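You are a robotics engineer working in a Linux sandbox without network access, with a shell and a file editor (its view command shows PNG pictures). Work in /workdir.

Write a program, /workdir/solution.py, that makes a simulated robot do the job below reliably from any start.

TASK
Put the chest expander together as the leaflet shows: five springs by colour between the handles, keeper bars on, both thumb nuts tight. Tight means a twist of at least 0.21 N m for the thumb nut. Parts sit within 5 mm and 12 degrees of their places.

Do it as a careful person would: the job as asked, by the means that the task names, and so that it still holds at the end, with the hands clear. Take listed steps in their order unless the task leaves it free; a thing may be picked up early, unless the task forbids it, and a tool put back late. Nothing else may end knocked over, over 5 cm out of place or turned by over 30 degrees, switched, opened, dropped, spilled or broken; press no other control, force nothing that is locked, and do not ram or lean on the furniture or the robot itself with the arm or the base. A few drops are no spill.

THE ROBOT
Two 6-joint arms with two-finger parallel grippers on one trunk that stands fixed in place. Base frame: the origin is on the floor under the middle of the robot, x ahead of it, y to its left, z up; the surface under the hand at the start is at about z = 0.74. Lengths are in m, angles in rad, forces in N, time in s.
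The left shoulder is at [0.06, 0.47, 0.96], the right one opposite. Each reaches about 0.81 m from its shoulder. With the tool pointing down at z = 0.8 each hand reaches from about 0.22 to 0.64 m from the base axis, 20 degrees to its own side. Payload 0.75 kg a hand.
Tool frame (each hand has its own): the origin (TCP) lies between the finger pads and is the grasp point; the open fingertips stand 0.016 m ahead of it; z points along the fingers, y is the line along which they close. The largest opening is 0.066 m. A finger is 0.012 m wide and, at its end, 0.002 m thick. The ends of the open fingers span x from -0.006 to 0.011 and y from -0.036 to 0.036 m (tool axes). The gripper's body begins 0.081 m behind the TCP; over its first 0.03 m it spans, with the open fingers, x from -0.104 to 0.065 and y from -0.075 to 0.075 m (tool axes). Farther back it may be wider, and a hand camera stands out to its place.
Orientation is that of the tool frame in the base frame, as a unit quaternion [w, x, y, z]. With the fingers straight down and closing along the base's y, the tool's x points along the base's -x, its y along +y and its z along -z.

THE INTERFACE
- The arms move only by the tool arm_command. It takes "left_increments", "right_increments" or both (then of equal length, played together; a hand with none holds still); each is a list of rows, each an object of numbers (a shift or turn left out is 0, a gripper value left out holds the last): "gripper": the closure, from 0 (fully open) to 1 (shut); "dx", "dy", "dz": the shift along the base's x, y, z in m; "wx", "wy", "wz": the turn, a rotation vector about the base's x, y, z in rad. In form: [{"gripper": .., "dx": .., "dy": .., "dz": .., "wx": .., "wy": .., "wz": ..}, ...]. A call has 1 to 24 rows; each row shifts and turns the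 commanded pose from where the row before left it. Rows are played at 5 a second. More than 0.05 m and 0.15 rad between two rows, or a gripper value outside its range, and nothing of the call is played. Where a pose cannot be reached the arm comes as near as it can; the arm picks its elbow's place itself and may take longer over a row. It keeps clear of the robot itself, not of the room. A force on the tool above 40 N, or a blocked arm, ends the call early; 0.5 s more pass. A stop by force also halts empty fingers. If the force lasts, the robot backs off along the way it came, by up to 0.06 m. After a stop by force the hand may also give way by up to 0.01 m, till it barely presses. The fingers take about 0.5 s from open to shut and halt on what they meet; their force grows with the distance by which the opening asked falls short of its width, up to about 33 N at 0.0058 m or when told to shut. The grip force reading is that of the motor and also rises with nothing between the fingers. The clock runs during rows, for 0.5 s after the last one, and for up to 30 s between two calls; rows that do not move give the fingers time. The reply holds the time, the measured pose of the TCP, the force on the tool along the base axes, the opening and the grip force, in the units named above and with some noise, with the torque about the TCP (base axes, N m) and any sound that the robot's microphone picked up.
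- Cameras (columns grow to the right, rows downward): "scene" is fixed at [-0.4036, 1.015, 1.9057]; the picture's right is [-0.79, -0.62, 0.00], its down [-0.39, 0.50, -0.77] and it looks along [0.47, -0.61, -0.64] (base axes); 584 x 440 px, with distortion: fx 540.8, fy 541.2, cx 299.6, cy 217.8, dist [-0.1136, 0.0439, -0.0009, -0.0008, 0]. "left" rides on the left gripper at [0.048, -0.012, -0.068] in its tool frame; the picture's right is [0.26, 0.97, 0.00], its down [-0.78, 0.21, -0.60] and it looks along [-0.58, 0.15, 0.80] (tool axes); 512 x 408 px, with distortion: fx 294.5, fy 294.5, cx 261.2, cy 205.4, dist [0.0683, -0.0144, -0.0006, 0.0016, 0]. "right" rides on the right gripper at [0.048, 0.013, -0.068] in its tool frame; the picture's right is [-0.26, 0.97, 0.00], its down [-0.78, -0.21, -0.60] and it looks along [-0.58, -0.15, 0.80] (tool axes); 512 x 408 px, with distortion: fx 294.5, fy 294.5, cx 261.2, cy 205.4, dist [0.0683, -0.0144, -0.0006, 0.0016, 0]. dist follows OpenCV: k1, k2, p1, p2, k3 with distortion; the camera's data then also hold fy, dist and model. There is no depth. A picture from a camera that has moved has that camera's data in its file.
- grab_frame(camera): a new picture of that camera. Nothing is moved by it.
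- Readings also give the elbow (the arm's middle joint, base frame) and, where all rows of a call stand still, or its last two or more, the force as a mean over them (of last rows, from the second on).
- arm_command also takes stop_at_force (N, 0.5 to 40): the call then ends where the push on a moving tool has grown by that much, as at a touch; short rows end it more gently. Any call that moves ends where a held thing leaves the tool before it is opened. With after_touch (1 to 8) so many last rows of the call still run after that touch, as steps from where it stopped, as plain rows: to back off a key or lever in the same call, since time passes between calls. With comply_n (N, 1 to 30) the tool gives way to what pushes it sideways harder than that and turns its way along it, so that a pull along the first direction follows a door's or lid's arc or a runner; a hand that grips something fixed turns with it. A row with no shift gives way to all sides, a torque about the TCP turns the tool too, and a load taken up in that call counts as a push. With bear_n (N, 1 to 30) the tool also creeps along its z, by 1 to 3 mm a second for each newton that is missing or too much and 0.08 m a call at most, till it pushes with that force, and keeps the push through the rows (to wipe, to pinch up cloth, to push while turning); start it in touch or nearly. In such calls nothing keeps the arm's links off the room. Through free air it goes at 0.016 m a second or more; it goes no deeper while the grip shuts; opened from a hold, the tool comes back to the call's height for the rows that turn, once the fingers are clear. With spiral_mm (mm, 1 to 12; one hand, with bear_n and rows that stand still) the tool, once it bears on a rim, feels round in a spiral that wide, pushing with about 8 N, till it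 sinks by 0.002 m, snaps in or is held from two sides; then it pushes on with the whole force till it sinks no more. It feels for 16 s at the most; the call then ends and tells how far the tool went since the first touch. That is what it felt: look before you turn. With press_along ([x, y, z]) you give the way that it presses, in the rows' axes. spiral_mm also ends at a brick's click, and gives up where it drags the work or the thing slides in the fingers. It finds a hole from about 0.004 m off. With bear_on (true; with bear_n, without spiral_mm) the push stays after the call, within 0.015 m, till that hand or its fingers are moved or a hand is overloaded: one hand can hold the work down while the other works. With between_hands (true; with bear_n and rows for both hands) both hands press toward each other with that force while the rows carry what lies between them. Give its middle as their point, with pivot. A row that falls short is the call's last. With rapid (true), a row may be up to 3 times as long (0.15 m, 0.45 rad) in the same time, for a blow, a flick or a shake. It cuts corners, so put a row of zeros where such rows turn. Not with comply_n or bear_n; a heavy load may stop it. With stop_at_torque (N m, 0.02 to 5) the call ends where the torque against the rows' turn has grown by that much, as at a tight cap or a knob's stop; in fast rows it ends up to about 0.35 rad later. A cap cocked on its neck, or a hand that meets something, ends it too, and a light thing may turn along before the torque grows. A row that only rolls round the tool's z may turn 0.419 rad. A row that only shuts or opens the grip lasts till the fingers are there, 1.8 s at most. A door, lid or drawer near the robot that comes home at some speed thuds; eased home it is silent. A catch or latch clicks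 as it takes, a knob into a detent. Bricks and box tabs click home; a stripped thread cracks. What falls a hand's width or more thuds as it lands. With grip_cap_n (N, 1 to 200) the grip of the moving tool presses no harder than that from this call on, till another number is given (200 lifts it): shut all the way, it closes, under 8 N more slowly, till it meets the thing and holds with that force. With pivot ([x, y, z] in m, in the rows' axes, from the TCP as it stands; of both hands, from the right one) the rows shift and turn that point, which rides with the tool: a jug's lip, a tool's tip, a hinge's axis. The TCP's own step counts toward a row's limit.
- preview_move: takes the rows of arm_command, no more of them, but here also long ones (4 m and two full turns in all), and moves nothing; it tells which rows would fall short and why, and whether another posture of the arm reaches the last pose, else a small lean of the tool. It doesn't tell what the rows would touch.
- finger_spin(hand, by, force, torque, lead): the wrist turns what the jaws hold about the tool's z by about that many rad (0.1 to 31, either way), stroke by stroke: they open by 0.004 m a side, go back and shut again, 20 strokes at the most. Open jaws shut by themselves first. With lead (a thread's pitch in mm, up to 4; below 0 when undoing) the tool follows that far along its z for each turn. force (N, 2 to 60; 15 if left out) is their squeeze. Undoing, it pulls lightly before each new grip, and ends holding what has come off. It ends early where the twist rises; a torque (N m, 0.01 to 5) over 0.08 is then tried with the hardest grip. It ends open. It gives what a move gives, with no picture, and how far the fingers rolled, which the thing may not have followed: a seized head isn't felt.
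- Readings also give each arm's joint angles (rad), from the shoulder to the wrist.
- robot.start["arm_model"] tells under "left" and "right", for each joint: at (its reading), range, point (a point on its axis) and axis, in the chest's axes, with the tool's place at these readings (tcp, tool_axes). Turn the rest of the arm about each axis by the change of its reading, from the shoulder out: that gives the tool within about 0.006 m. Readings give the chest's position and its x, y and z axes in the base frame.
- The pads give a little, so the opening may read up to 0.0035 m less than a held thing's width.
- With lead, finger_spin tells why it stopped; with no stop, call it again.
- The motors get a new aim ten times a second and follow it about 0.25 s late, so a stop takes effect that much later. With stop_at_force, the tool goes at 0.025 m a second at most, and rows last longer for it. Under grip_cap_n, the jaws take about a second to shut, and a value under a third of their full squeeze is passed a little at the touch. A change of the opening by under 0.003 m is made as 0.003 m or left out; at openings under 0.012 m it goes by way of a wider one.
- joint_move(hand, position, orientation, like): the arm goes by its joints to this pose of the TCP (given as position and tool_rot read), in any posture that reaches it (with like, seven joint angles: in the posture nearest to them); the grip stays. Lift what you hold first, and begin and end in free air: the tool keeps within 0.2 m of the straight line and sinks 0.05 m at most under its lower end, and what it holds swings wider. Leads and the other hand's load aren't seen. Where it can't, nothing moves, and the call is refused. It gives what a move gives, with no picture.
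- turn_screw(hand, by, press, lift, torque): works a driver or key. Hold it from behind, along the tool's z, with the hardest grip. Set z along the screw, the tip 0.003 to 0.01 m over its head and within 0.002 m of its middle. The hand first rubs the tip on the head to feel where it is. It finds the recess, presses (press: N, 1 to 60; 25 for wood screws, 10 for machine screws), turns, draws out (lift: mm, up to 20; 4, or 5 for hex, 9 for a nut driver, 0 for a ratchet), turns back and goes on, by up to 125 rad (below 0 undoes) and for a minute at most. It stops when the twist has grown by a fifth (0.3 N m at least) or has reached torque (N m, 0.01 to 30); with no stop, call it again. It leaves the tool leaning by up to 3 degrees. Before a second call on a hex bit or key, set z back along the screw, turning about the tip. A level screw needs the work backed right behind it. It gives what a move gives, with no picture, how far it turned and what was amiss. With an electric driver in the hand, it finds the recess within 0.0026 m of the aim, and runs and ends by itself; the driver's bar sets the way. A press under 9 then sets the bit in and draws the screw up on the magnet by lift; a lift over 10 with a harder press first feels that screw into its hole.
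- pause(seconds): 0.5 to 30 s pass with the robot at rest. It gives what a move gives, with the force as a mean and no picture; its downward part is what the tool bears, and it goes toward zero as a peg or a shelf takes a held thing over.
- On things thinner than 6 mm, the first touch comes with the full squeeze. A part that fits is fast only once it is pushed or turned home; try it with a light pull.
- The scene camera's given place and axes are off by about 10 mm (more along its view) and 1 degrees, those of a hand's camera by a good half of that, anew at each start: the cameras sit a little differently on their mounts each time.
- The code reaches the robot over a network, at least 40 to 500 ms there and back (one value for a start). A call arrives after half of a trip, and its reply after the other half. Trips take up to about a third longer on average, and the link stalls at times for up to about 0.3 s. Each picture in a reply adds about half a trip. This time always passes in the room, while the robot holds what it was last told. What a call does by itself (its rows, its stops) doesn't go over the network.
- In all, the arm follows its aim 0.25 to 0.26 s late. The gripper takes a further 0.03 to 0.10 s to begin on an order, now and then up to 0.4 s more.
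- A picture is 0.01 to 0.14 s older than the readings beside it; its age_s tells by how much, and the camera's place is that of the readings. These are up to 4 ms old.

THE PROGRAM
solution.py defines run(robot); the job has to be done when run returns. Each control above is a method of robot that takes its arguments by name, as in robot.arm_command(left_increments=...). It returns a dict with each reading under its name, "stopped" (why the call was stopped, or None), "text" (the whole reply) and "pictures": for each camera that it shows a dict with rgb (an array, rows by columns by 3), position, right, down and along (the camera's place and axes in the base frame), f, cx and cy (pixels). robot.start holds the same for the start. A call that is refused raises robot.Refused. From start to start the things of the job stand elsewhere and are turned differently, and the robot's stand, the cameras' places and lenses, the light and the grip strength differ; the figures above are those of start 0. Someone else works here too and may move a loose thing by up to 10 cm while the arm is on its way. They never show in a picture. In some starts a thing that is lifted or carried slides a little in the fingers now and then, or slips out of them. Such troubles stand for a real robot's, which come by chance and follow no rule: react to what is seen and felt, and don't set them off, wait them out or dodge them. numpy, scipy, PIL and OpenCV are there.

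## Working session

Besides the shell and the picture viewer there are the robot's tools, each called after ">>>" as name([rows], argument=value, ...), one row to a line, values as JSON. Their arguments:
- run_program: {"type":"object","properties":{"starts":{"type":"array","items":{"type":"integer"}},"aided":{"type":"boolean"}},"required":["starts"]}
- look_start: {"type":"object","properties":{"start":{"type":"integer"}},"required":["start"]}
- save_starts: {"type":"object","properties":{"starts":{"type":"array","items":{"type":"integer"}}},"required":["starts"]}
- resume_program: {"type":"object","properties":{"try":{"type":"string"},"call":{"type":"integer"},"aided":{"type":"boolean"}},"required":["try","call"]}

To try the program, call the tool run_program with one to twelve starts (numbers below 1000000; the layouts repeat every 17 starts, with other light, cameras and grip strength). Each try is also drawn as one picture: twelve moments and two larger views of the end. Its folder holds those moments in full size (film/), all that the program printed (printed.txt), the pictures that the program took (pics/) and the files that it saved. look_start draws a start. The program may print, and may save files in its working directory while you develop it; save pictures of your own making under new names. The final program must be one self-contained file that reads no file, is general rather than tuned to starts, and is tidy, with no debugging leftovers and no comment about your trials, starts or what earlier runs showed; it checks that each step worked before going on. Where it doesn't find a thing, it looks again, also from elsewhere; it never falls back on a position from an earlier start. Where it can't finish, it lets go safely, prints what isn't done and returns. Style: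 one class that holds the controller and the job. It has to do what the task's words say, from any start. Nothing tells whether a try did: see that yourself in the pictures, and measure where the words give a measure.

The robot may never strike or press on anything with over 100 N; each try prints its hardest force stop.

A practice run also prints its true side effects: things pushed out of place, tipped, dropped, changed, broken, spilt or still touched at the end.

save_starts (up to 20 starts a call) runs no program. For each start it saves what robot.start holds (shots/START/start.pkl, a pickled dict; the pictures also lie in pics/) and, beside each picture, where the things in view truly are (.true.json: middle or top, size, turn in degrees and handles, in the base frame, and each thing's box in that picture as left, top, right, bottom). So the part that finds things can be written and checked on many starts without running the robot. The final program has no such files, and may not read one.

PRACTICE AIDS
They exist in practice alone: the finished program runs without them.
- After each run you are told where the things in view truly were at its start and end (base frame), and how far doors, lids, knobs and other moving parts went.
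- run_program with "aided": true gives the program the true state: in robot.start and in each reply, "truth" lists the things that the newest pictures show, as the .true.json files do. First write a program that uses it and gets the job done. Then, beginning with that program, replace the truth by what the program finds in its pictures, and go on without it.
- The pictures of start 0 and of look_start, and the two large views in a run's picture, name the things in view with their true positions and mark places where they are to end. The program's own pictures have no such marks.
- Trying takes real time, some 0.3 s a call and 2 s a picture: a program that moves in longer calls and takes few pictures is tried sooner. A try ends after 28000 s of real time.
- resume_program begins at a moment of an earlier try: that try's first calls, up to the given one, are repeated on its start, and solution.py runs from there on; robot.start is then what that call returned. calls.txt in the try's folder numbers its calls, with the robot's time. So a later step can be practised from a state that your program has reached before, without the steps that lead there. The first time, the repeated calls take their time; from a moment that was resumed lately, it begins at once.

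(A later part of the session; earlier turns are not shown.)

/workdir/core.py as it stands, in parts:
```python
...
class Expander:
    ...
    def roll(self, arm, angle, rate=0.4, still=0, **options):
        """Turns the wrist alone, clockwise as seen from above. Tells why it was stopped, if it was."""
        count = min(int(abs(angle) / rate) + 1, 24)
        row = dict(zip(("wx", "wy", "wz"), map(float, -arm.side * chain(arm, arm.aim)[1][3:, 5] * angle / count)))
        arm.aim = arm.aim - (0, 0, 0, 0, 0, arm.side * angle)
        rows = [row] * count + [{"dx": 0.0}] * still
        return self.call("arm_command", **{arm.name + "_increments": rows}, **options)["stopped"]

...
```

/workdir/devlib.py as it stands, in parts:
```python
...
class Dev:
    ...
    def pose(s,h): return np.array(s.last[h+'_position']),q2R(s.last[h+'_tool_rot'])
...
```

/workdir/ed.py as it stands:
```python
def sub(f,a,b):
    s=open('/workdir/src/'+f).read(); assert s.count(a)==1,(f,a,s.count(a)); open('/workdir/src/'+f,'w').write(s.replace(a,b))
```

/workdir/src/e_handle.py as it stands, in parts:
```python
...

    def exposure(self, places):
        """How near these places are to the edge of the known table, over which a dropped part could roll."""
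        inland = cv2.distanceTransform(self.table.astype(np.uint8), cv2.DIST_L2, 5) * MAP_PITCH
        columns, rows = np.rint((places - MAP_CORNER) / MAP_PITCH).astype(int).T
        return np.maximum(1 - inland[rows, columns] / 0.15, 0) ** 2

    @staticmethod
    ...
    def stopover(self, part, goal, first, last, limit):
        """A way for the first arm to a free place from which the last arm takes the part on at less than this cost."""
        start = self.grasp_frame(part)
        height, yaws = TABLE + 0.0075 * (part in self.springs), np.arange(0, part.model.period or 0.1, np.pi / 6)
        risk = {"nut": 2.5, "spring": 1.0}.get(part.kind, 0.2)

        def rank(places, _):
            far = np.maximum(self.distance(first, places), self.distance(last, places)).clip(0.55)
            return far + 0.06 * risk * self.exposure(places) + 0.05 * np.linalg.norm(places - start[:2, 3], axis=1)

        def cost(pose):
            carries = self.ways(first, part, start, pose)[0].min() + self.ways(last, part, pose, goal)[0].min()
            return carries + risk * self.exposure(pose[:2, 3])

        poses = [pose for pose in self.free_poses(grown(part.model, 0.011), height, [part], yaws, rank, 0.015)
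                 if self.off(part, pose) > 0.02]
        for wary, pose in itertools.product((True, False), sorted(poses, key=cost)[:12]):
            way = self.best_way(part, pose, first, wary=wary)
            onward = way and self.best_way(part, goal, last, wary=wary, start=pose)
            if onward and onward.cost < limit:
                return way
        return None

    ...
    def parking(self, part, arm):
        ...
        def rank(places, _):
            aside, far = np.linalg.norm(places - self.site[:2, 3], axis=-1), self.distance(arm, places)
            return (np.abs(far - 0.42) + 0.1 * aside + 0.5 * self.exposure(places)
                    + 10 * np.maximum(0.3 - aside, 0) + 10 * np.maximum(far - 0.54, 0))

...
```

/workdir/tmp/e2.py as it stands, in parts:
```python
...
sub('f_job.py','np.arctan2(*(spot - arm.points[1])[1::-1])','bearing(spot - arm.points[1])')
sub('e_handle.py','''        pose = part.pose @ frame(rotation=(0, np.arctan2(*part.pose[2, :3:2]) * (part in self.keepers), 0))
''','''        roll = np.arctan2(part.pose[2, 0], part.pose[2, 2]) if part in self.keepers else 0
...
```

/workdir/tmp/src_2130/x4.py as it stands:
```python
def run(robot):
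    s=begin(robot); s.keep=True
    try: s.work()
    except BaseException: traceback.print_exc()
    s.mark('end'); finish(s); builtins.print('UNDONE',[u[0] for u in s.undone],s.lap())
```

```bash
cd /workdir; cat src/f_job.py | head -290
```

```text
    # -------------------------------------------------------------- handles, springs and keepers

    def watch(self, arm):
        """Points an arm's camera along the springs, from beyond the pegs of its handle."""
        handle = arm.handle.pose
        pose = self.viewpoint(arm, carry(handle, (0, 0, 0.02)), 0.2, yaw_of(handle) + np.pi, (0.4, 0.25))
        if pose is None:
            raise RuntimeError("the handle is out of reach")
        if np.abs(twist(inverse(pose) @ self.tool(arm)) / ([0.015] * 3 + [0.1] * 3)).max() > 1:
            self.travel(arm, pose)

    def inspect(self, *parts):
        """Looks at both handles and at these parts from both ends of the expander."""
        unseen = self.handles + list(parts)
        for arm in self.arms:
            self.watch(arm)
            self.grip(arm, self.OPEN)
            self.look(arm, *self.handles, *[part for part in parts if part is not self.other(arm).nut])
            unseen = [part for part in unseen if id(part) not in self.view.fits]
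        self.miss_parts(unseen)

    @staticmethod
    def miss_parts(parts):
        for part in parts:
            part.missing = not part.holder
        if parts:
            raise RuntimeError(f"a {parts[0].name} cannot be made out")

    def first_place(self):
        return self.site @ flat(0.12, 0, 0, np.pi)

    def put_first(self):
        """Lays the first handle at the site, which is chosen anew by all that has been seen so far."""
        self.site = self.choose_site()
        self.bring(self.handles[0], self.first_place, self.left, 0.001)
        if not self.handles[0].missing:
            self.relate(self.handles[0])

    def is_first_laid(self):
        """Whether the first handle is at the site and leaves room for the second; each try asks for less room."""
        middle = self.level(self.handles[0].pose) @ flat(0.12, 0, 0)
        return (self.off(self.handles[0], self.first_place()) < 0.015
                and self.room(middle[:2, 3], yaw_of(middle)) > 0.004 - 0.001 * self.tries["the first handle"])

    def turn_first(self):
        """Turns the first handle toward the second, to which springs already tie it."""
        first, second = (handle.pose[:3, 3] for handle in self.handles)
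        self.bring(self.handles[0], lambda: flat(*first, bearing(second - first)), self.left, 0.001)

    def facing(self):
        """The second handle's place."""
        return self.level(self.handles[0].pose) @ flat(0.24, 0, 0, np.pi)

    def pegs(self, spring):
        """Where the spring's eyes belong: right, then left."""
        y = 0.028 * (self.springs.index(spring) - 2)
        return np.array([carry(arm.handle.pose, (0, arm.side * y, 0.01125)) for arm in (self.right, self.left)])

    def span(self, spring):
        """By how much the spring's pegs are farther apart than its eyes."""
        return np.linalg.norm(np.diff(self.pegs(spring), axis=0)) - 0.24

    def mismatch(self):
        """How far the pegs are from a spring's length apart; sideways counts half."""
        second, place = self.handles[1].pose, self.facing()
        return max(*[abs(self.span(spring)) for spring in self.springs], np.linalg.norm((second - place)[:3, 3]) / 2,
                   0.02 * abs(wrap(yaw_of(second) - yaw_of(place))))

    def seat(self, part):
        """The part's pose in the finished expander."""
        if part in self.springs:
            right, left = self.pegs(part)
            return flat(*(left + right) / 2, bearing(left - right))
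        lot, height = (self.keepers, 0.0125) if part in self.keepers else (self.nuts, 0.022)
        return self.level(self.handles[lot.index(part)].pose) @ flat(0, 0, height)

    def is_seated(self, part):
        """Whether a part is on its pegs; a nut may still be high on its stud."""
        if part not in self.parts:
            return True
        if part.pose is None or part.holder:
            return False
        if part in self.springs:
            eyes = carry(part.pose, EYES)
            return min(np.linalg.norm(order - self.pegs(part), axis=1).max() for order in (eyes, eyes[::-1])) < 0.005
        if part in self.nuts:
            x, y, z = (inverse(self.seat(part)) @ part.pose)[:3, 3]
            return np.hypot(x, y) < 0.004 and z < 0.0098
        return self.off(part, raised(self.seat(part), 0.002)) < 0.005

    def way_to_seat(self, part, arm):
        """The way for an arm to take a part straight to its seat: nuts held upright, springs by their right end."""
        seat = self.seat(part)

        def suits(hold, end):
            if part in self.springs:
                return (inverse(seat) @ end @ hold.pose)[0, 3] < -0.07
            return not hold.lean and (part in self.keepers or not hold.tilt)

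        return self.best_way(part, seat, arm, suits)

    def in_the_way(self, part):
        work = self.footprint([SimpleNamespace(model=WHOLE)], [self.site])
        return (self.footprint([part], margin=0.01) & work).any()

    def park(self, part, arm):
        """One carry toward a free place near an arm. Tells whether the part has got there."""
        spot = self.slots(part)[0] if part in self.springs else self.parking(part, arm)
        self.bring(part, lambda: spot, arm)
        return not part.missing and self.off(part, spot) < 0.015

    def topple(self, keeper):
        """Takes a keeper bar that stands on its side to a free place and leans it over there."""
        arm = min(self.arms, key=lambda arm: self.distance(arm, keeper.pose[:2, 3]))
        spot = self.parking(keeper, arm)
        way = self.best_way(keeper, spot, arm)
        if way is None:
            self.bring(keeper, lambda: spot, arm)
            return
        self.pick(keeper, way)
        self.travel(arm, self.carrying(arm, way.goal, 0.04), pace=0.7)
        outward = (spot[:3, 3] - arm.points[1]) @ way.goal[:3, 0] > 0
        self.tip(arm, way.goal @ frame(rotation=(0, -0.6 if outward else 0.6, 0)), TABLE, 0.008)

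    def mate(self, part, arm, marks, entry, depth, bite):
        """Picks a part and lowers it over its pegs, bite by bite, until its marks have come from the entry to the
        depth. Both are heights over its seat."""
        way, other = self.way_to_seat(part, arm), self.other(arm)
        if way is None:
            raise RuntimeError("it is out of reach")
        turned = inverse(self.seat(part)) @ way.goal
        handles, seen = (arm.handle, (other if part in self.springs else arm).handle), set()
        self.pick(part, way)
        if part not in self.nuts:
            self.watch(other)

        def goal(rise):
            pose = self.carrying(arm, self.seat(part) @ turned, rise)
            if pose[2, 2] > -0.85 or abs(part.pose[1, 2] - arm.hold.pose[2, 1]) > 0.35:
                raise RuntimeError("it sits askew in the hand")
            return pose

        def gaps():
            return carry(self.place(part), marks) - carry(self.seat(part) @ turned, marks)

        def observe(what, *needed):
            seen.discard(id(part))
            self.check_hold(arm, arm.handle)
            seen.update(self.view.fits)
            if part not in self.nuts:
                self.look(other, part, *self.handles)
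                seen.update(self.view.fits)
            self.report(what, part, mm(gaps()).ravel(), six(part.pose @ arm.hold.pose))
            self.miss_parts([thing for thing in (part, *needed) if id(thing) not in seen])
            if part in self.springs and abs(self.span(part)) > 0.003:
                raise RuntimeError("the handles have shifted")

        self.travel(arm, self.aloft(arm, goal(0.075)), pace=0.6)
        observe("high")
        self.move(arm, goal(entry + 0.02), pace=0.6)
        for _ in range(4):
            observe("over")
            self.move(arm, goal(entry + 0.007), pace=0.5)
            for _ in range(3):
                self.settle(arm, goal(entry + 0.003), 0.001, carry(part.pose, marks), tries=6)
                observe("hover", *handles)
                if np.linalg.norm(gaps()[:, :2], axis=1).max() < 0.0017:
                    break
            self.settle(arm, goal(entry + 0.003), 0.0007, carry(part.pose, marks), 0.002)
            aside = np.eye(4)
            for k in range(8):
                target = max(depth, min(gaps()[:, 2].mean(), entry) - bite)
                self.nudge(arm, aside @ goal(target), carry(part.pose, marks), touch=True, pace=0.1)
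                height = gaps()[:, 2].mean()
                self.report("lowered", part, mm(gaps()).ravel(), self.reply[arm.name + "_contact_force"])
                if height < depth + 0.003:
                    break
                if height > target + 0.6 * bite:
                    aside = frame(turn((0, 0, 2.4 * k))[0] * 0.0004 * np.sqrt(k))
                    self.settle(arm, aside @ goal(height + 0.002), 0.0007, carry(part.pose, marks), tries=4)
            self.doubt[part.at, part.at] += self.slid(part, 0.5)
            observe("down")
            if np.linalg.norm(gaps()[:, :2], axis=1).max() < 0.004 and gaps()[:, 2].max() < depth + 0.0043 and (
                    part in self.springs or self.place(part)[2, 2] > 0.99):
                return
            self.move(arm, raised(self.tool(arm), entry + 0.012 - gaps()[:, 2].min()), pace=0.4)
        raise RuntimeError("it does not go on")

    def put_on(self, part, arm, marks, entry):
        self.mate(part, arm, marks, entry, 0.002, 0.006)
        self.let_go(arm)
        part.missing = not self.look(arm, part, *self.handles)
        self.report("sits", part, six(inverse(self.seat(part)) @ part.pose), self.is_seated(part), mm(self.mismatch()))

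    def put_spring(self, spring):
        self.put_on(spring, self.right, EYES, 0.023 if spring is self.springs[2] else 0.012)

    def put_keeper(self, arm):
        """Puts a keeper bar on, if all springs prove to be on. What is then fixed needs no place of its own."""
        if all(keeper in self.parts for keeper in self.keepers):
            self.inspect(*self.springs)
            self.report("inspected", arm.keeper, [self.is_seated(spring) for spring in self.springs])
            if not all(map(self.is_seated, self.springs)):
                raise RuntimeError("a spring is off its pegs")
        if not self.is_seated(arm.keeper):
            self.put_on(arm.keeper, arm, HOLES, 0.0205)
        if arm.keeper.missing or not self.is_seated(arm.keeper):
            raise RuntimeError("it does not lie on its pegs")
        self.parts.remove(arm.keeper)
        arm.handle.model = self.barred
        if self.other(arm).keeper not in self.parts:
            self.table &= ~self.footprint(self.springs, margin=0.02)
            self.parts = [part for part in self.parts if part not in self.springs]

    # -------------------------------------------------------------------------------- the nuts

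    def start_nut(self, arm):
        """Sets a nut on its stud and gives it a first turn while pressing."""
        self.mate(arm.nut, arm, np.zeros((1, 3)), 0.0115, 0.0055, 0.003)
        self.hand_over(arm.nut, None)
        arm.part = None
        if self.tool(arm)[2, 2] < -0.995:
            self.roll(arm, min(self.wound(arm) + 2.9, 2.0), 0.25)
        self.grip(arm, 0.048)
        self.rise(arm)
        self.shake([arm.handle], 0.002)
        self.shake([arm.nut], 0.002, 0.002)
        arm.nut.missing = not self.look(arm, arm.nut, arm.handle)
        self.report("started", arm.nut, six(inverse(self.seat(arm.nut)) @ arm.nut.pose))

    def steady(self, arm):
        """Holds a handle by its grip, so that the other hand can turn a nut against it."""
        way = self.best_way(arm.handle, arm.handle.pose, arm, lambda hold, end: not hold.tilt and not hold.lean)
        if way is None:
            raise RuntimeError("the handle is out of reach")
        self.grasp(arm.handle, way)
        arm.part = None
        self.relax(arm)

    def tie(self, arm):
        """Tells the filter that a nut sits upright on its stud."""
        def expect():
            rates = self.place_rates(arm.nut) - self.place_rates(arm.handle)
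            return inverse(arm.handle.pose) @ arm.nut.pose, adjoint(inverse(arm.nut.pose)) @ rates

        pose = expect()[0]
        self.fuse(expect, flat(0, 0, pose[2, 3], yaw_of(pose)), spread(1, 1, 0, 0.03, 0.03, 0) / 0.0003 ** 2)

    def jostle(self, arm, held=False):
        """Allows for a nut and its handle having moved together; while held, the nut has followed the fingers."""
        shift = frame((carry(self.tool(arm), self.NUT) - arm.nut.pose[:3, 3]) * (held, held, 0))
        arm.nut.pose, arm.handle.pose = shift @ arm.nut.pose, shift @ arm.handle.pose
        self.shake([arm.nut], 0.003, 0.0015)
        self.shake([arm.handle], 0.003)
        self.rests(arm.handle, TABLE, 0.001)
        self.tie(arm)

    def see_nut(self, arm):
        """Looks at a nut on its stud, or at least at its handle."""
        if not self.look(arm, arm.nut, arm.handle) and id(arm.handle) not in self.view.fits:
            self.miss_parts([arm.nut, arm.handle])
        self.check_nut(arm)

    def check_nut(self, arm):
        if not self.is_seated(arm.nut):
            arm.down = False
            raise RuntimeError("it is not on its stud")
        self.tie(arm)

    def height(self, nut):
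        return (nut.pose - self.seat(nut))[2, 3]

    def nut_pose(self, arm, yaw):
        """The tool pose for turning a nut, with the fingertips clear of the keeper."""
        x, y, z = self.seat(arm.nut)[:3, 3]
        return downward((x, y, max(z, arm.nut.pose[2, 3])), yaw) @ frame(-self.NUT)

    def take_nut(self, arm, wound, force):
        """Winds the open hand back, centres it on the nut and shuts it."""
        self.roll(arm, self.wound(arm) - wound)
        self.see_nut(arm)
        goal = self.nut_pose(arm, yaw_of(self.tool(arm)))
        self.settle(arm, goal, 0.0012, tries=6)
        self.relax(arm)
        self.report("take", arm.nut, mm(self.height(arm.nut)), mm(carry(inverse(self.tool(arm)), arm.nut.pose[:3, 3])), six(arm.handle.pose), self.lap())
        if np.linalg.norm(self.miss(arm, goal)) > 0.005:
            raise RuntimeError("the fingers do not get to it")
        self.grip(arm, 0.0, grip_cap_n=force)
        if not 0.021 < arm.width < 0.03:
```

```bash
cd /workdir; sed -n 291,560p src/f_job.py
```

```text
            raise RuntimeError("the fingers missed it")

    def leave_nut(self, arm):
        self.jostle(arm, held=True)
        self.release(arm)

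    def come_to_nut(self, arm):
        """Takes hold of the far handle with the other hand, and lowers the open fingers round a nut."""
        self.steady(self.other(arm))
        yaw = yaw_of(arm.handle.pose) + np.pi
        self.travel(arm, raised(self.nut_pose(arm, yaw), 0.02))
        self.grip(arm, 0.048)
        arm.drag = arm.drag or np.mean([self.inch(arm) for _ in range(10)])
        self.jostle(arm)
        self.see_nut(arm)
        self.move(arm, raised(self.nut_pose(arm, yaw), 0.003), pace=0.5)

    def hands_off(self, arm):
        """Lets go of the far handle, lifts both hands and looks at the expander and the nut."""
        self.rise(self.other(arm))
        self.rise(arm)
        self.jostle(arm)
        self.rests(arm.handle, TABLE)
        self.inspect(arm.nut)
        self.check_nut(arm)
        self.report("square", arm.nut, mm(self.height(arm.nut)), mm(self.skew(arm)), mm(self.skew(self.other(arm))), mm(self.span(self.springs[2])))

    def run_down(self, arm):
        """Turns a nut stroke by stroke with a light grip until it bears on the keeper. Keeps the stud in its place."""
        self.come_to_nut(arm)
        home, low = self.level(arm.handle.pose), 0
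        for _ in range(14):
            self.take_nut(arm, 2.9, 20)
            height = self.height(arm.nut)
            aside = carry(inverse(home), carry(self.tool(arm), self.NUT))[1]
            shift = -aside * home[:3, 1] * (abs(aside) > 0.004) - (0, 0, 0.003 * (height > 0.0063))
            if shift.any():
                self.nudge(arm, frame(shift) @ self.tool(arm), touch=True, pace=0.5)
            stopped = self.roll(arm, self.wound(arm) + 2.9, 0.25, stop_at_torque=0.07)
            self.report("stroke", arm.nut, mm(shift), mm(self.miss(arm, self.nut_pose(arm, 0))), self.wound(arm), arm.width, self.tq(arm))
            self.leave_nut(arm)
            low += height < 0.0015
            if stopped or low > 2:
                break
        self.hands_off(arm)
        arm.down = self.height(arm.nut) < 0.0025
        if not arm.down:
            raise RuntimeError("it does not run down")

    def skew(self, arm):
        """How far the other handle's stud lies beside the middle line of an arm's handle."""
        return (inverse(self.level(self.place(arm.handle))) @ self.place(self.other(arm).handle))[1, 3]

    def square(self, arm):
        """Takes up the play of the eyes, which sets the handles parallel. The first nut to be tight also fixes
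        the angle of the springs, so until then the holding hand steers that angle. Gives the skew it has reached."""
        other = self.other(arm)
        push = self.place(other.handle)[:3, 0] * (0.008 if other.tight else -0.008)
        for _ in range(2):
            self.nudge(other, frame(push) @ self.tool(other), touch=True, pace=0.4)
            self.report("drawn", arm.nut, six(self.place(other.handle)), mm(self.miss(arm, self.nut_pose(arm, 0))), self.reply[other.name + "_contact_force"], self.reply[arm.name + "_contact_force"])
        for _ in range(0 if other.tight else 5):
            for hand in self.arms:
                self.doubt[hand.at_play, hand.at_play] += np.diag(self.PLAY ** 2)       # the links give under the pull
            self.look(other, other.handle)
            self.jostle(arm, held=True)
            self.see_nut(arm)
            self.report("skew", arm.nut, mm(self.skew(arm)), mm(self.skew(other)), mm(carry(inverse(self.tool(arm)), arm.nut.pose[:3, 3])))
            if id(arm.handle) not in self.view.fits or abs(self.skew(arm) - self.bent) < 0.0015:
                break
            self.roll(other, np.clip(0.8 * (self.bent - self.skew(arm)) / 0.325, -0.1, 0.1), 0.03)
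        torque = self.reply[other.name + "_moment"][2]
        if not other.tight and torque > -0.1:
            self.roll(other, -(min(torque, 0.35) + 0.15) / self.STIFFNESS)       # it leans against the coming twist
            self.report("leans", arm.nut, torque, self.reply[other.name + "_moment"][2])
        return self.skew(arm)

    def inch(self, arm):
        """Turns the wrist on by a little and gives its motor's torque."""
        self.roll(arm, 0.06, still=2)
        return -chain(arm, arm.joints)[0][:3, 2] @ self.reply[arm.name + "_moment"]

    def tighten(self, arm):
        """Turns the held nut in until the twist is ample or the fingers slip.
        Gives the greatest twist, which counts only if the nut has stayed between the pads."""
        readings, twists, pulling = [], np.zeros(1), True
        while self.wound(arm) > -2.9 and not arm.adrift and arm.width > 0.022:
            readings.append(self.inch(arm) - arm.drag)
            twists = np.convolve(readings, np.ones(3) / 3)
            if twists.max() > 1.7 * self.TWIST or (twists > 0.8 * self.TWIST).sum() >= 10:
                break
            if pulling and twists.max() > 0.6 * self.TWIST:
                self.relax(self.other(arm))
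                pulling = False
        self.report("tightened", arm.nut, arm.drag, np.round(readings, 2), twists.max(), self.wound(arm), arm.width)
        greatest = twists.max() * (arm.width > 0.022)
        self.leave_nut(arm)
        return greatest

    def fasten(self, arm):
        """Backs a nut off, squares the expander and tightens the nut."""
        self.come_to_nut(arm)
        self.take_nut(arm, 1.0, 200)
        self.roll(arm, -1.5, 0.15)
        reached = self.square(arm)
        greatest = self.tighten(arm)
        for _ in range(2):
            if greatest < 1.5 * self.TWIST:                                     # a newly centred grip holds more
                self.take_nut(arm, 1.0, 200)
                greatest = max(greatest, self.tighten(arm))
        self.hands_off(arm)
        if greatest < 1.2 * self.TWIST or self.height(arm.nut) > 0.003:
            arm.down = greatest > 0.5 * self.TWIST and self.height(arm.nut) < 0.003
            raise RuntimeError("it does not get tight")
        error = self.skew(arm) - self.SPARE
        if abs(error) > self.leeway + 0.0012 * self.other(arm).tight:
            self.bent, self.leeway = np.clip((self.bent + reached - error) / 2, -0.007, 0.005), self.leeway * 1.15
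            raise RuntimeError("the expander is out of square")
        arm.tight = True

    def turning_place(self, arm):
        """A place on an arm's emptied board where the hand has room to tilt sideways, along the pose's x."""
        middle = self.boards[self.arms.index(arm)].pose[:3, 3]
        spot = min((middle + (x, arm.side * 0.04, BOARD) for x in np.linspace(-0.06, 0.06, 5)),
                   key=lambda spot: abs(self.distance(arm, spot[:2]) - 0.43))
        return flat(*spot, bearing(spot - arm.points[1]) + arm.side * 1.3)

    def turn_up(self, arm):
        """Takes a tumbled nut to a turning place, or there tips it back by up to a quarter turn."""
        nut, model = arm.nut, arm.nut.model
        if self.distance(arm, self.turning_place(arm)[:2, 3]) > 0.52:
            arm = self.other(arm)
        spot = self.turning_place(arm)
        if not model.period:
            self.forget(nut, flat(*nut.pose[:3, 3], yaw_of(spot)), self.shaken(nut, 0.002, 0.001))
        if np.linalg.norm((nut.pose - spot)[:3, 3]) > 0.03 or abs(wrap(yaw_of(nut.pose) - yaw_of(spot))) > 0.35:
            self.bring(nut, lambda: spot, arm)
            return
        self.pick(nut, SimpleNamespace(arm=arm, hold=model.slanted))
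        middle = frame((0, 0, model.middle * 1e-3))
        goal = nut.home @ middle @ frame(rotation=(0, -min(model.angle, 1.38), 0)) @ inverse(middle)
        self.tip(arm, goal, nut.home[2, 3], 0.004)

    # --------------------------------------------------------------------------------- the job

    def plan(self):
        """Finds all parts, chooses where to build and gives each arm the handle, keeper and nut of its end."""
        self.survey()
        self.handles.sort(key=lambda handle: handle.pose[1, 3])
        self.relate(self.handles[0])
        self.site = self.choose_site()
        for lot in (self.keepers, self.nuts):
            lot.sort(key=lambda part: -self.distance(self.right, part.pose[:2, 3]))
        for arm, handle, keeper, nut in zip(self.arms, self.handles, self.keepers, self.nuts):
            arm.handle, arm.keeper, arm.nut = handle, keeper, nut

    def steps(self):
        """The steps that are not done, as name, part and action, in the leaflet's order."""
        first, second = self.handles
        bare = all(keeper in self.parts for keeper in self.keepers)
        loose = [k for k in (2, 1, 3, 0, 4) if bare and not self.is_seated(self.springs[k])]
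        if loose and self.mismatch() > (0.0017 if len(loose) == 5 else 0.0024):
            if len(loose) == 5 and not self.is_first_laid():
                yield "the first handle", first, self.put_first
            if len(loose) < 5 and abs(self.skew(self.left)) > 0.012:
                yield "turning the first handle", first, self.turn_first
            yield "the second handle", second, partial(self.bring, second, self.facing, self.right, 0.0007, True)
        for arm in self.arms:
            for part in (arm.keeper, arm.nut):
                if not self.is_seated(part) and (loose and self.in_the_way(part)
                                                 or not part.model.angle and not self.way_to_seat(part, arm)):
                    yield f"fetching the {arm.name} {part.name}", part, partial(self.park, part, arm)
        for k in loose:
            spring, name = self.springs[k], f"spring {k + 1} ({self.springs[k].name})"
            if k == loose[0] and not self.way_to_seat(spring, self.right):
                yield "fetching " + name, spring, partial(self.park, spring, self.right)
            yield name, spring, partial(self.put_spring, spring)
        for arm in self.arms:
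            if arm.keeper.model.angle:
                yield f"laying the {arm.name} keeper bar flat", arm.keeper, partial(self.topple, arm.keeper)
            if arm.keeper in self.parts:
                yield f"the {arm.name} keeper bar", arm.keeper, partial(self.put_keeper, arm)
        for arm in self.arms:
            if arm.nut.model.angle:
                yield f"turning up the {arm.name} thumb nut", arm.nut, partial(self.turn_up, arm)
            if not arm.down and not self.is_seated(arm.nut):
                yield f"putting on the {arm.name} thumb nut", arm.nut, partial(self.start_nut, arm)
            if not arm.down:
                yield f"running down the {arm.name} thumb nut", arm.nut, partial(self.run_down, arm)
            if not arm.tight:
                yield f"tightening the {arm.name} thumb nut", arm.nut, partial(self.fasten, arm)

    def empty_hands(self):
        """Brings both hands up, open and empty; what they hold is laid down."""
        for arm in self.arms:
            part = arm.part
            if part in self.handles and self.place(part)[2, 3] < TABLE + 0.015:
                self.let_go(arm)
                part.missing = True
            self.rise(arm)
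            if arm.part and arm.width < arm.hold.width - 0.006:
                self.hand_over(part, None)
                arm.part, part.missing = None, True
            elif arm.part:
                homes = (self.slots(part) if part in self.springs else []) + ([] if part.home is None else [part.home])
                home = min((pose for home in homes for pose in self.alike(part, home)),
                           key=lambda pose: strain(arm, pose @ arm.hold.pose))
                self.lay(arm, lambda: home)
            if arm.width < self.OPEN - 0.004:
                self.grip(arm, self.OPEN)
        for arm in self.arms:
            arm.adrift |= np.abs(arm.bias - self.SAG)[[0, 3, 4, 5]].max() > 0.013
            if arm.adrift:
                self.rest(arm)

    def slots(self, spring):
        """The free places for a spring on the rails of its board, the nearest to the right arm first."""
        others = [part for part in self.springs if part is not spring and part.pose is not None and not part.holder]
        taken = self.footprint(others, margin=0.008)
        slots = [self.boards[1].pose @ flat(0, 0.042 * k, 0.01925) for k in range(-2, 3)]
        slots.sort(key=lambda slot: self.distance(self.right, slot[:2, 3]))
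        overlaps = [(self.footprint([spring], [slot]) & taken).sum() for slot in slots]
        return [slot for slot, overlap in zip(slots, overlaps) if overlap == min(overlaps)]

    def next_step(self, failures):
        """Finds whatever has gone missing and does the first step that is not done."""
        self.empty_hands()
        if self.site is None:
            self.plan()
        suspect = self.undone[0][1] if failures % 3 == 2 else None
        for arm in self.arms if suspect else ():
            self.doubt[arm.at_offsets, arm.at_offsets] += np.eye(6) * 0.005 ** 2
        for part in self.parts:
            if part.pose is None or part.missing or part is suspect:
                self.find(part, afresh=part is suspect)
        self.undone = list(self.steps())
        for name, _, action in self.undone[:1]:
            print("Next:", name)
            self.tries[name] += 1
            action()

    def work(self):
        """Does step after step as long as that gets on, then takes the empty hands aside and tells the outcome."""
        failures = 0
        while self.undone and failures < 10 and max(self.tries.values(), default=0) < 16:
            failures = 0 if self.attempt(partial(self.next_step, failures)) else failures + 1
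        if not self.attempt(self.empty_hands):
            self.attempt(self.empty_hands)
        for arm in self.arms:
            self.attempt(partial(self.rest, arm))
        names = [name for name, _, _ in self.undone]
        print("Not done: " + ", ".join(names) if names else "The chest expander is put together.")

    @staticmethod
    def attempt(action):
        """Tells whether the action went through."""
        try:
            action()
        except Exception as trouble:
            print("Trouble:", trouble)
            return False
        return True
```

```bash
cd /workdir; cat t64.py; cat tmp/A; cat src/d_survey.py
```

```text
import sys,t54,dry,dev,builtins
from dev import *
out=[]
def grasp(s,part,way,*a):
    if part.kind in('nut',):
        inland=cv2.distanceTransform(s.table.astype(np.uint8),cv2.DIST_L2,5)*MAP_PITCH; c,r=np.rint((part.pose[:2,3]-MAP_CORNER)/MAP_PITCH).astype(int)
        out.append(f"{way.arm.name[0]} {part.pose[0,3]:.2f},{part.pose[1,3]:.2f} in{inland[r,c]*100:.0f} t{way.hold.tilt} c{way.cost:.1f}")
    s.next_width=way.hold.width; Dev.grasp(s,part,way,*a)
dry.Dry.grasp=grasp
for run in sys.argv[1:]:
    out.clear(); log=[]; dev.print=dry.print=lambda *a: log.append(' '.join(map(str,a)))
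    s=t54.state(run); s.work(); builtins.print(int(run.split('start')[1])%17,'together' in log[-1],sum('Next' in l for l in log),' | '.join(out),flush=True)
runs/028_start221 runs/034_start239 runs/034_start240 runs/028_start224 runs/034_start242 runs/034_start243 runs/034_start244 runs/034_start245 runs/028_start229
    # ---------------------------------------------------------------------------- the overview

    def calibrate(self, arm):
        """Shows a camera its own fingers before several backgrounds."""
        images = []
        for swing, y in ((0, 0.35), (0.8, 0.35), (-0.8, 0.3), (0, 0.15), (0.8, 0.45), (-0.4, 0.5), (1.4, 0.25)):
            if not arm.calibrated:
                self.travel(arm, downward((0.36, arm.side * y, 1.05), np.pi + arm.side * swing))
                images.append(self.picture(arm))
                if len(images) > 2:
                    self.find_fingers(arm, images)
        if not arm.calibrated:
            raise RuntimeError(f"the {arm.name} camera does not show its fingers")

    def survey(self):
        """Finds all parts, calibrates both arms on them and maps the bare table."""
        views = []

        def look_from(arm, pose, parts):
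            if pose is not None:
                self.travel(arm, pose)
                self.look(arm, *parts)
                views.append(SimpleNamespace(arm=arm, joints=arm.joints, lens=arm.lens,
                                             image=self.view.image, valid=self.view.valid))

        lots = self.handles + self.keepers + self.nuts, self.springs
        for arm, board, parts in zip(self.arms, self.boards, lots):
            self.calibrate(arm)
            for x, y, z in itertools.product((0.33, 0.42, 0.25), (0.35, 0.25, 0.45), (1.08, 1.0)):
                if board.pose is None:
                    look_from(arm, downward((x, arm.side * y, z), np.pi), [board])
            if board.pose is None:
                raise RuntimeError(f"the {board.name} is not to be seen")
            for x, y, distance, swing in ((0, 0, 0.38, 0), (-0.04, 0.05, 0.3, 0.5), (0.02, 0, 0.3, -0.5),
                                          (-0.05, -0.17, 0.36, 0), (-0.1, -0.3, 0.42, -0.2)):
                spot = board.pose[:3, 3] + (x, arm.side * y, 0)
                shared = self.handles if arm is self.right and y < -0.1 else []
                look_from(arm, self.viewpoint(arm, spot, distance, np.pi + arm.side * swing), [board] + parts + shared)
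        for part in self.parts:
            if part.pose is None:
                self.find(part)
        self.map_table(views)

    def relate(self, handle):
        """Takes one picture of a handle together with the spring board, which ties the two arms' views together."""
        pose = self.viewpoint(self.right, 0.55 * handle.pose[:3, 3] + 0.45 * self.boards[1].pose[:3, 3], 0.42)
        if pose is not None:
            self.travel(self.right, pose)
            self.look(self.right, handle, self.boards[1])

    def find(self, part, afresh=False):
        """Seeks a part, first about where it was last seen, then over both halves of the table.
        A new place counts once two pictures agree on it."""
        spots = [] if part.pose is None else [np.r_[part.pose[:2, 3], TABLE]] * 2
        if afresh:
            self.forget(part, None)
        middle = (self.boards[0].pose[:3, 3] + self.boards[1].pose[:3, 3]) / 2
        side = -1 if part in self.springs else 1
        spots += [middle + (x, half * y, 0)
                  for half in (side, -side) for y in (0.33, 0.13, 0.48) for x in (-0.07, 0.08)]
        sightings = []
        for k, spot in enumerate(spots):
            for distance, swing in ((0.3, 0.35), (0.24, -0.45)):
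                arm = min(self.arms, key=lambda arm: self.distance(arm, spot[:2]))
                pose = self.viewpoint(arm, spot, distance, np.pi - swing * (-1) ** k)
                if pose is None:
                    break
                self.travel(arm, pose)
                if part.pose is not None and self.look(arm, part):
                    return
                self.forget(part, None)
                if not self.look(arm, part):
                    break
                spot = part.pose[:3, 3]
                if any(np.linalg.norm(spot - seen) < 0.012 for seen in sightings):
                    return
                sightings.append(spot)
                self.forget(part, None)
        raise RuntimeError(f"a {part.name} is not to be seen")

    @staticmethod
    def footprint(parts, poses=None, margin=0.0):
        """The cells of the map that these parts cover."""
        cells = np.zeros(MAP_SIZE[::-1], np.uint8)
        for part, pose in zip(parts, poses or [part.pose for part in parts]):
            corners = ground_plan(grown(part.model, margin), pose)
            cv2.fillConvexPoly(cells, np.rint((corners - MAP_CORNER) / MAP_PITCH).astype(np.int32), 1)
        return cells > 0

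    def map_table(self, views):
        """Marks the cells that have the table's own colour, or that only a part or a board covers."""
        covered = self.footprint(self.parts, margin=0.012)
        around = self.footprint(self.boards, margin=0.05) & ~covered
        votes = np.zeros(covered.shape)
        for view in views:
            camera = frame(view.arm.shift) @ chain(view.arm, view.joints + view.arm.offsets)[0] @ view.arm.mount
            view.image = cv2.GaussianBlur(view.image, (0, 0), 1.2)
            image, valid = from_above(view, camera, TABLE, MAP_CORNER, MAP_SIZE, MAP_PITCH)
            if (valid & around).sum() > 200:
                ratio = np.log(image.clip(5) / np.median(image[valid & around], axis=0))
                alike = (np.ptp(ratio, axis=2) < 0.17) & (np.abs(ratio.mean(2) + 0.05) < 0.45)
                votes += valid * np.where(alike, 1.5, -1)
        bare = cv2.morphologyEx((votes > 0).astype(np.uint8), cv2.MORPH_OPEN, np.ones((3, 3)))
        count, labels = cv2.connectedComponents(bare)
        bare = np.isin(labels, [k for k in range(1, count) if (labels[around] == k).sum() > 50])
        known = np.argwhere(bare | self.footprint(self.boards))[:, ::-1].astype(np.int32)
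        hull = cv2.fillConvexPoly(np.zeros(bare.shape, np.uint8), cv2.convexHull(known), 1)
        self.table = (cv2.morphologyEx((bare | covered).astype(np.uint8), cv2.MORPH_CLOSE, np.ones((5, 5))) & hull) > 0
```

```bash
cd /workdir; cat tmp/A tmp/B 2>/dev/null; ls runs | tail -60; OMP_NUM_THREADS=1 timeout 550 python3 t64.py $(cat tmp/A)
```

```text
runs/028_start221 runs/034_start239 runs/034_start240 runs/028_start224 runs/034_start242 runs/034_start243 runs/034_start244 runs/034_start245 runs/028_start229
runs/028_start230 runs/034_start248 runs/028_start232 runs/034_start250 runs/027_start217 runs/034_start252 runs/028_start236 runs/034_start237
027_start207
027_start209
027_start210
027_start211
027_start212
027_start214
027_start215
027_start216
027_start217
027_start220
028_start221
028_start223
028_start224
028_start225
028_start227
028_start229
028_start230
028_start231
028_start232
028_start233
028_start235
028_start236
029_start231
030_start227
031_start231
032_start227
033_start231
034_start237
034_start239
034_start240
034_start242
034_start243
034_start244
034_start245
034_start246
034_start248
034_start250
034_start251
034_start252
035_start242
035_start243
035_start245
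036_start237
036_start239
036_start244
037_start237
037_start239
037_start244
038_start253
038_start254
038_start255
038_start256
038_start257
038_start258
038_start259
038_start260
038_start261
038_start262
038_start263
038_start264
0 True 21 l 0.39,0.36 in9 t0.17 c0.2 | r 0.41,-0.00 in13 t0.17 c0.2 | l 0.47,0.37 in17 t0 c0.0 | r 0.58,-0.59 in10 t0 c0.0
1 True 20 l 0.44,0.51 in11 t0.17 c0.2 | r 0.44,0.02 in12 t0.32 c0.3 | l 0.49,0.50 in16 t0 c0.0 | r 0.59,-0.42 in11 t0 c0.0
2 True 21 l 0.44,0.46 in11 t0.32 c0.3 | r 0.46,0.00 in13 t0.32 c0.3 | l 0.51,0.46 in18 t0 c0.0 | r 0.60,-0.46 in12 t0 c0.0
3 True 21 l 0.33,0.35 in9 t0 c0.1 | r 0.36,-0.00 in12 t0 c0.0 | l 0.41,0.35 in16 t0 c0.0 | r 0.54,-0.29 in12 t0 c0.0
4 True 22 l 0.39,0.51 in10 t0 c0.1 | r 0.41,0.04 in13 t0.32 c0.3 | l 0.45,0.51 in16 t0 c0.0 | r 0.59,-0.44 in10 t0 c0.0
5 True 20 l 0.34,0.41 in9 t0 c0.0 | r 0.35,0.00 in12 t0 c0.0 | l 0.42,0.40 in16 t0 c0.0 | r 0.52,-0.22 in11 t0 c0.0
6 True 21 l 0.48,0.45 in10 t0.32 c0.4 | r 0.47,0.00 in10 t0.32 c0.4 | l 0.56,0.45 in18 t0 c0.0 | r 0.60,-0.46 in12 t0 c0.0
7 True 20 l 0.32,0.51 in7 t0 c0.1 | r 0.35,0.01 in12 t0 c0.0 | l 0.41,0.51 in16 t0 c0.0 | r 0.59,-0.42 in11 t0 c0.0
8 True 20 l 0.44,0.51 in10 t0.17 c0.3 | r 0.45,0.00 in12 t0.32 c0.3 | l 0.51,0.49 in17 t0 c0.0 | r 0.59,-0.44 in10 t0 c0.0
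```

```bash
cd /workdir; cp -r src tmp/src_2240; OMP_NUM_THREADS=1 timeout 570 python3 t64.py $(cat tmp/B)
```

```text
9 True 20 l 0.37,0.36 in8 t0.17 c0.2 | r 0.41,0.00 in13 t0.17 c0.2 | l 0.44,0.36 in16 t0 c0.0 | r 0.58,-0.57 in10 t0 c0.0
10 True 19 l 0.41,0.50 in8 t0.17 c0.2 | r 0.46,0.03 in14 t0.45 c0.5 | l 0.47,0.52 in15 t0 c0.0 | r 0.59,-0.46 in7 t0 c0.1
11 True 21 l 0.49,0.45 in10 t0.45 c0.5 | r 0.50,-0.00 in12 t0.32 c0.5 | l 0.56,0.46 in17 t0 c0.0 | r 0.44,-0.30 in6 t0 c0.1
12 True 21 l 0.35,0.34 in9 t0 c0.0 | r 0.36,-0.00 in12 t0 c0.0 | l 0.42,0.34 in17 t0 c0.0 | r 0.59,-0.55 in14 t0 c0.0
13 True 21 l 0.48,0.45 in10 t0.45 c0.5 | r 0.50,0.00 in12 t0.45 c0.5 | l 0.55,0.46 in16 t0 c0.0 | r 0.59,-0.48 in10 t0 c0.0
14 True 20 l 0.38,0.50 in10 t0 c0.0 | r 0.41,0.04 in13 t0.32 c0.3 | l 0.45,0.50 in17 t0 c0.0 | r 0.57,-0.46 in8 t0 c0.0
15 True 20 l 0.40,0.51 in11 t0 c0.0 | r 0.41,0.04 in13 t0.32 c0.3 | l 0.47,0.50 in18 t0 c0.0 | r 0.51,-0.46 in7 t0 c0.0
16 True 20 l 0.43,0.51 in10 t0.17 c0.2 | r 0.46,0.03 in13 t0.45 c0.5 | l 0.52,0.52 in17 t0 c0.0 | r 0.59,-0.44 in9 t0 c0.1
```

```bash
cd /workdir; cat t54.py; cat dry.py | head -120
```

```text
import sys,glob,re,io,contextlib,builtins
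import dry,dev
from dev import *
import numpy as np
def state(run):
    ms=sorted(int(x) for x in re.findall(r'M_(\d+)',' '.join(glob.glob(run+'/M_*.pkl'))))
    for m in ms[1:4]:
        try: return dry.make(f'{run}/M_{m}.pkl')
        except TypeError: pass
def shove(s,part,rng,reach,log):
    others=[p for p in s.parts if p is not part and p not in s.boards]
    for _ in range(200):
        a=rng.uniform(0,6.28); d=rng.uniform(0.01,reach); xy=part.pose[:2,3]+d*np.array([np.cos(a),np.sin(a)])
        pose=flat(*xy,TABLE,yaw_of(part.pose)+rng.uniform(-1,1)*(0.6 if reach<0.11 else 3.14))
        f=s.footprint([part],[pose]); b=s.footprint(s.boards)
        if (f&~s.table).any() or (f&s.footprint(others,margin=0.004)).any(): continue
        if (f&b).any():
            if (f&~b).any() or (part in s.springs)!=(f&s.footprint(s.boards[1:])).any(): continue
            pose[2,3]+=0.01925 if part in s.springs else BOARD
        elif part in s.springs: pose[2,3]+=0.0075
        if min(s.distance(a,xy) for a in s.arms)>0.72: continue
        part.pose=pose; log.append(f'SHOVE {part.name} {six(pose)[[0,1,5]]}'); return
def trial(run,seed,verbose=False):
    rng=np.random.default_rng(seed); log=[]
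    dev.print=dry.print=lambda *a: log.append(' '.join(map(str,a)))
    s=state(run)
    if s is None: return
    if seed:
        when=set(rng.integers(2,12,size=3)); count=[0]; step0=s.next_step
        for a in s.arms: a.offsets=rng.normal(size=6)*[0.004,0.004,0.004,0.03,0.03,0.03]
        def next_step(f):
            count[0]+=1
            if count[0] in when and not any(a.part for a in s.arms):
                loose=[p for p in s.parts if p not in s.boards and (p in s.handles and not any(map(s.is_seated,s.springs)) or p not in s.handles and not s.is_seated(p))]
                shove(s,loose[rng.integers(len(loose))],rng,0.1 if rng.random()<0.6 else 0.3,log)
            step0(f)
        s.next_step=next_step
    t=time.time()
    try: s.work()
    except Exception as e: log.append('EXC '+repr(e)+traceback.format_exc()[-300:])
    g=[l for l in log if 'grasp' in l]; tr=sorted(set(l[9:] for l in log if 'Trouble' in l))
    if verbose: builtins.print('\n'.join(l for l in log if not l.startswith('STEP')))
    ok='together' in log[-1]
    builtins.print(run[5:],int(run.split('start')[1])%17,'seed',seed,'ok' if ok else 'FAIL '+log[-1][:50],'grasps',len(g),'cpu %.0f'%(time.time()-t),tr,[l[6:] for l in log if 'SHOVE' in l] if not ok or tr or len(g)>27 else '',flush=True)
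if __name__=='__main__':
    for seed in eval(sys.argv[1]):
        for k,run in enumerate(sys.argv[2:]): trial(run,seed and seed*100+k)
import sys,json,io
from dev import *
import dev
class Dry(Dev):
    keep=False; verbose=False
    def call(s,control,**a):
        s.calls+=1
        for arm in s.arms:
            rows=a.get(arm.name+'_increments')
            if rows:
                if 'gripper' in rows[-1]:
                    w=s.OPEN*(1-rows[-1]['gripper']); arm.width=w if w>0.001 else s.next_width
                else: arm.joints=s.target if s.target is not None else arm.aim
        s.reply=dict(s.reply,stopped=None); return s.reply
    def drive(s,arm,target,*a,**k):
        s.target=target; Expander.drive(s,arm,target,*a,**k); s.trace(arm); s.target=None
    def trace(s,arm): s.maxroll=max(getattr(s,'maxroll',0),abs(arm.joints[5])); s.minelb=min(getattr(s,'minelb',9),arm.joints[2])
    def grasp(s,part,way,*a): s.next_width=way.hold.width; print('    grasp',way.arm.name,part.name,'tilt',way.hold.tilt,'lean',way.hold.lean,'round',way.hold.round,'cost %.2f'%way.cost,six(part.pose)[[0,1,5]],'->',six(way.goal)[[0,1,5]]); super().grasp(part,way,*a)
    def look(s,arm,*w):
        s.calls+=2; s.looks+=1; s.view=SimpleNamespace(fits={id(p):1 for p in w})
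        for p in w: p.missing=False
        return True
    def report(s,*a):
        if s.verbose: super().report(*a)
    def mark(s,n): pass
    def rest(s,arm): arm.adrift=False; super().rest(arm)
    def take_nut(s,arm,*a): s.next_width=0.026; arm.nut.pose[2,3]=max(arm.nut.pose[2,3]-0.001,0.762); return super().take_nut(arm,*a)
    def square(s,arm): s.leeway=1; return 0.0
    def find(s,part,afresh=False): part.missing=False
    def inch(s,arm): super().inch(arm); return 0.5 if arm.shut else 0.1
dev.finish=lambda s:None
def make(path):
    d=pickle.load(open(path,'rb')); old=Dev(SimpleNamespace(start=d['start'])); old.restore(d['state'])
    s=Dry(SimpleNamespace(start=d['start'],Refused=KeyError)); old.site+0; s.table=old.table
    for p,q in zip(s.parts,old.parts): p.pose=s.level(q.pose); p.pose[2,3]=TABLE+(0 if q.pose[2,3]<TABLE+0.004 else 0.01925 if p.kind=='spring' else 0.008)
    for a,b in zip(s.arms,old.arms): a.offsets,a.shift,a.mount,a.joints,a.aim=b.offsets,b.shift,b.mount,b.joints,b.joints
    s.survey=lambda:None
    return s
if __name__=='__main__':
  for path in sys.argv[1:]:
    print('=====',path); s=make(path); t=time.time()
    try:
        s.work()
    except Exception: traceback.print_exc()
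    print('calls',s.calls,'looks',s.looks,'roll',s.maxroll,'elbow',s.minelb,'cpu',time.time()-t)
```

```bash
cd /workdir; python3 - <<'E'
import sys; sys.path.insert(0,'/workdir')
from ed import sub
sub('e_handle.py','''    def exposure(self, places):
        """How near these places are to the edge of the known table, over which a dropped part could roll."""
''','''    def exposure(self, part, places):
        """How readily a part that is dropped at these places would roll over the edge of the known table."""
''')
sub('e_handle.py','''        return np.maximum(1 - inland[rows, columns] / 0.15, 0) ** 2
''','''        return {"nut": 2.5, "spring": 1.0}.get(part.kind, 0.25) * np.maximum(1 - inland[rows, columns] / 0.15, 0) ** 2
''')
sub('e_handle.py','''        risk = {"nut": 2.5, "spring": 1.0}.get(part.kind, 0.2)
''','')
sub('e_handle.py','far + 0.06 * risk * self.exposure(places) +','far + 0.06 * self.exposure(part, places) +')
sub('e_handle.py','carries + risk * self.exposure(pose[:2, 3])','carries + self.exposure(part, pose[:2, 3])')
sub('e_handle.py','0.5 * self.exposure(places)','self.exposure(part, places)')
E
grep -n exposure src/*.py; python3 build.py z_dev.py x4.py; (OMP_NUM_THREADS=1 timeout 570 python3 t64.py $(cat tmp/A) > tmp/a.txt &  OMP_NUM_THREADS=1 timeout 570 python3 t64.py $(cat tmp/B) > tmp/b.txt; wait); cat tmp/a.txt tmp/b.txt
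```

```text
src/a_geom.py:297:    raw_hue, _, exposure = cv2.split(cv2.cvtColor(smooth.clip(0) / gains, cv2.COLOR_RGB2HSV))
src/a_geom.py:298:    glare = np.clip((exposure - 220) / 18, 0, 1)            # an overexposed colour is paler and needs no balancing
src/e_handle.py:73:    def exposure(self, part, places):
src/e_handle.py:91:            return far + 0.06 * self.exposure(part, places) + 0.05 * np.linalg.norm(places - start[:2, 3], axis=1)
src/e_handle.py:95:            return carries + self.exposure(part, pose[:2, 3])
src/e_handle.py:286:            return (np.abs(far - 0.42) + 0.1 * aside + self.exposure(part, places)
0 True 21 l 0.39,0.36 in9 t0.17 c0.2 | r 0.41,-0.00 in13 t0.17 c0.2 | l 0.47,0.37 in17 t0 c0.0 | r 0.57,-0.28 in13 t0 c0.0
1 True 20 l 0.44,0.51 in11 t0.17 c0.2 | r 0.44,0.02 in12 t0.32 c0.3 | l 0.49,0.50 in16 t0 c0.0 | r 0.59,-0.42 in11 t0 c0.0
2 True 21 l 0.44,0.46 in11 t0.32 c0.3 | r 0.46,0.00 in13 t0.32 c0.3 | l 0.51,0.46 in18 t0 c0.0 | r 0.60,-0.46 in12 t0 c0.0
3 True 21 l 0.33,0.35 in9 t0 c0.1 | r 0.36,-0.00 in12 t0 c0.0 | l 0.41,0.35 in16 t0 c0.0 | r 0.54,-0.29 in12 t0 c0.0
4 True 22 l 0.39,0.51 in10 t0 c0.1 | r 0.41,0.04 in13 t0.32 c0.3 | l 0.45,0.51 in16 t0 c0.0 | r 0.59,-0.44 in10 t0 c0.0
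5 True 20 l 0.34,0.41 in9 t0 c0.0 | r 0.35,0.00 in12 t0 c0.0 | l 0.42,0.40 in16 t0 c0.0 | r 0.60,-0.48 in16 t0 c0.0
6 True 21 l 0.48,0.45 in10 t0.32 c0.4 | r 0.47,0.00 in10 t0.32 c0.4 | l 0.56,0.45 in18 t0 c0.0 | r 0.60,-0.46 in12 t0 c0.0
7 True 20 l 0.32,0.51 in7 t0 c0.1 | r 0.35,0.01 in12 t0 c0.0 | l 0.41,0.51 in16 t0 c0.0 | r 0.59,-0.42 in11 t0 c0.0
8 True 20 l 0.44,0.51 in10 t0.17 c0.3 | r 0.45,0.00 in12 t0.32 c0.3 | l 0.51,0.49 in17 t0 c0.0 | r 0.59,-0.44 in10 t0 c0.0
9 True 20 l 0.37,0.36 in8 t0.17 c0.2 | r 0.41,0.00 in13 t0.17 c0.2 | l 0.44,0.36 in16 t0 c0.0 | r 0.55,-0.26 in12 t0 c0.0
10 True 19 l 0.41,0.50 in8 t0.17 c0.2 | r 0.46,0.03 in14 t0.32 c0.5 | l 0.47,0.52 in15 t0 c0.0 | r 0.45,-0.39 in12 t0 c0.1
11 True 21 l 0.49,0.45 in10 t0.45 c0.5 | r 0.50,-0.00 in12 t0.45 c0.5 | l 0.56,0.46 in17 t0 c0.0 | r 0.60,-0.48 in11 t0 c0.1
12 True 21 l 0.35,0.34 in9 t0 c0.0 | r 0.36,-0.00 in12 t0 c0.0 | l 0.42,0.34 in17 t0 c0.0 | r 0.60,-0.54 in15 t0 c0.0
13 True 21 l 0.48,0.45 in10 t0.45 c0.5 | r 0.50,0.00 in12 t0.45 c0.5 | l 0.55,0.46 in16 t0 c0.0 | r 0.60,-0.48 in10 t0 c0.0
14 True 20 l 0.38,0.50 in10 t0 c0.0 | r 0.41,0.04 in13 t0.17 c0.4 | l 0.45,0.50 in17 t0 c0.0 | r 0.42,-0.40 in13 t0 c0.0
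15 True 19 l 0.40,0.51 in11 t0 c0.0 | r 0.41,0.04 in13 t0.32 c0.4 | l 0.47,0.50 in18 t0 c0.0 | r 0.38,-0.41 in10 t0 c0.0
16 True 21 l 0.43,0.51 in10 t0.17 c0.2 | r 0.46,0.03 in13 t0.45 c0.5 | l 0.52,0.52 in17 t0 c0.0 | r 0.59,-0.44 in9 t0 c0.1
```

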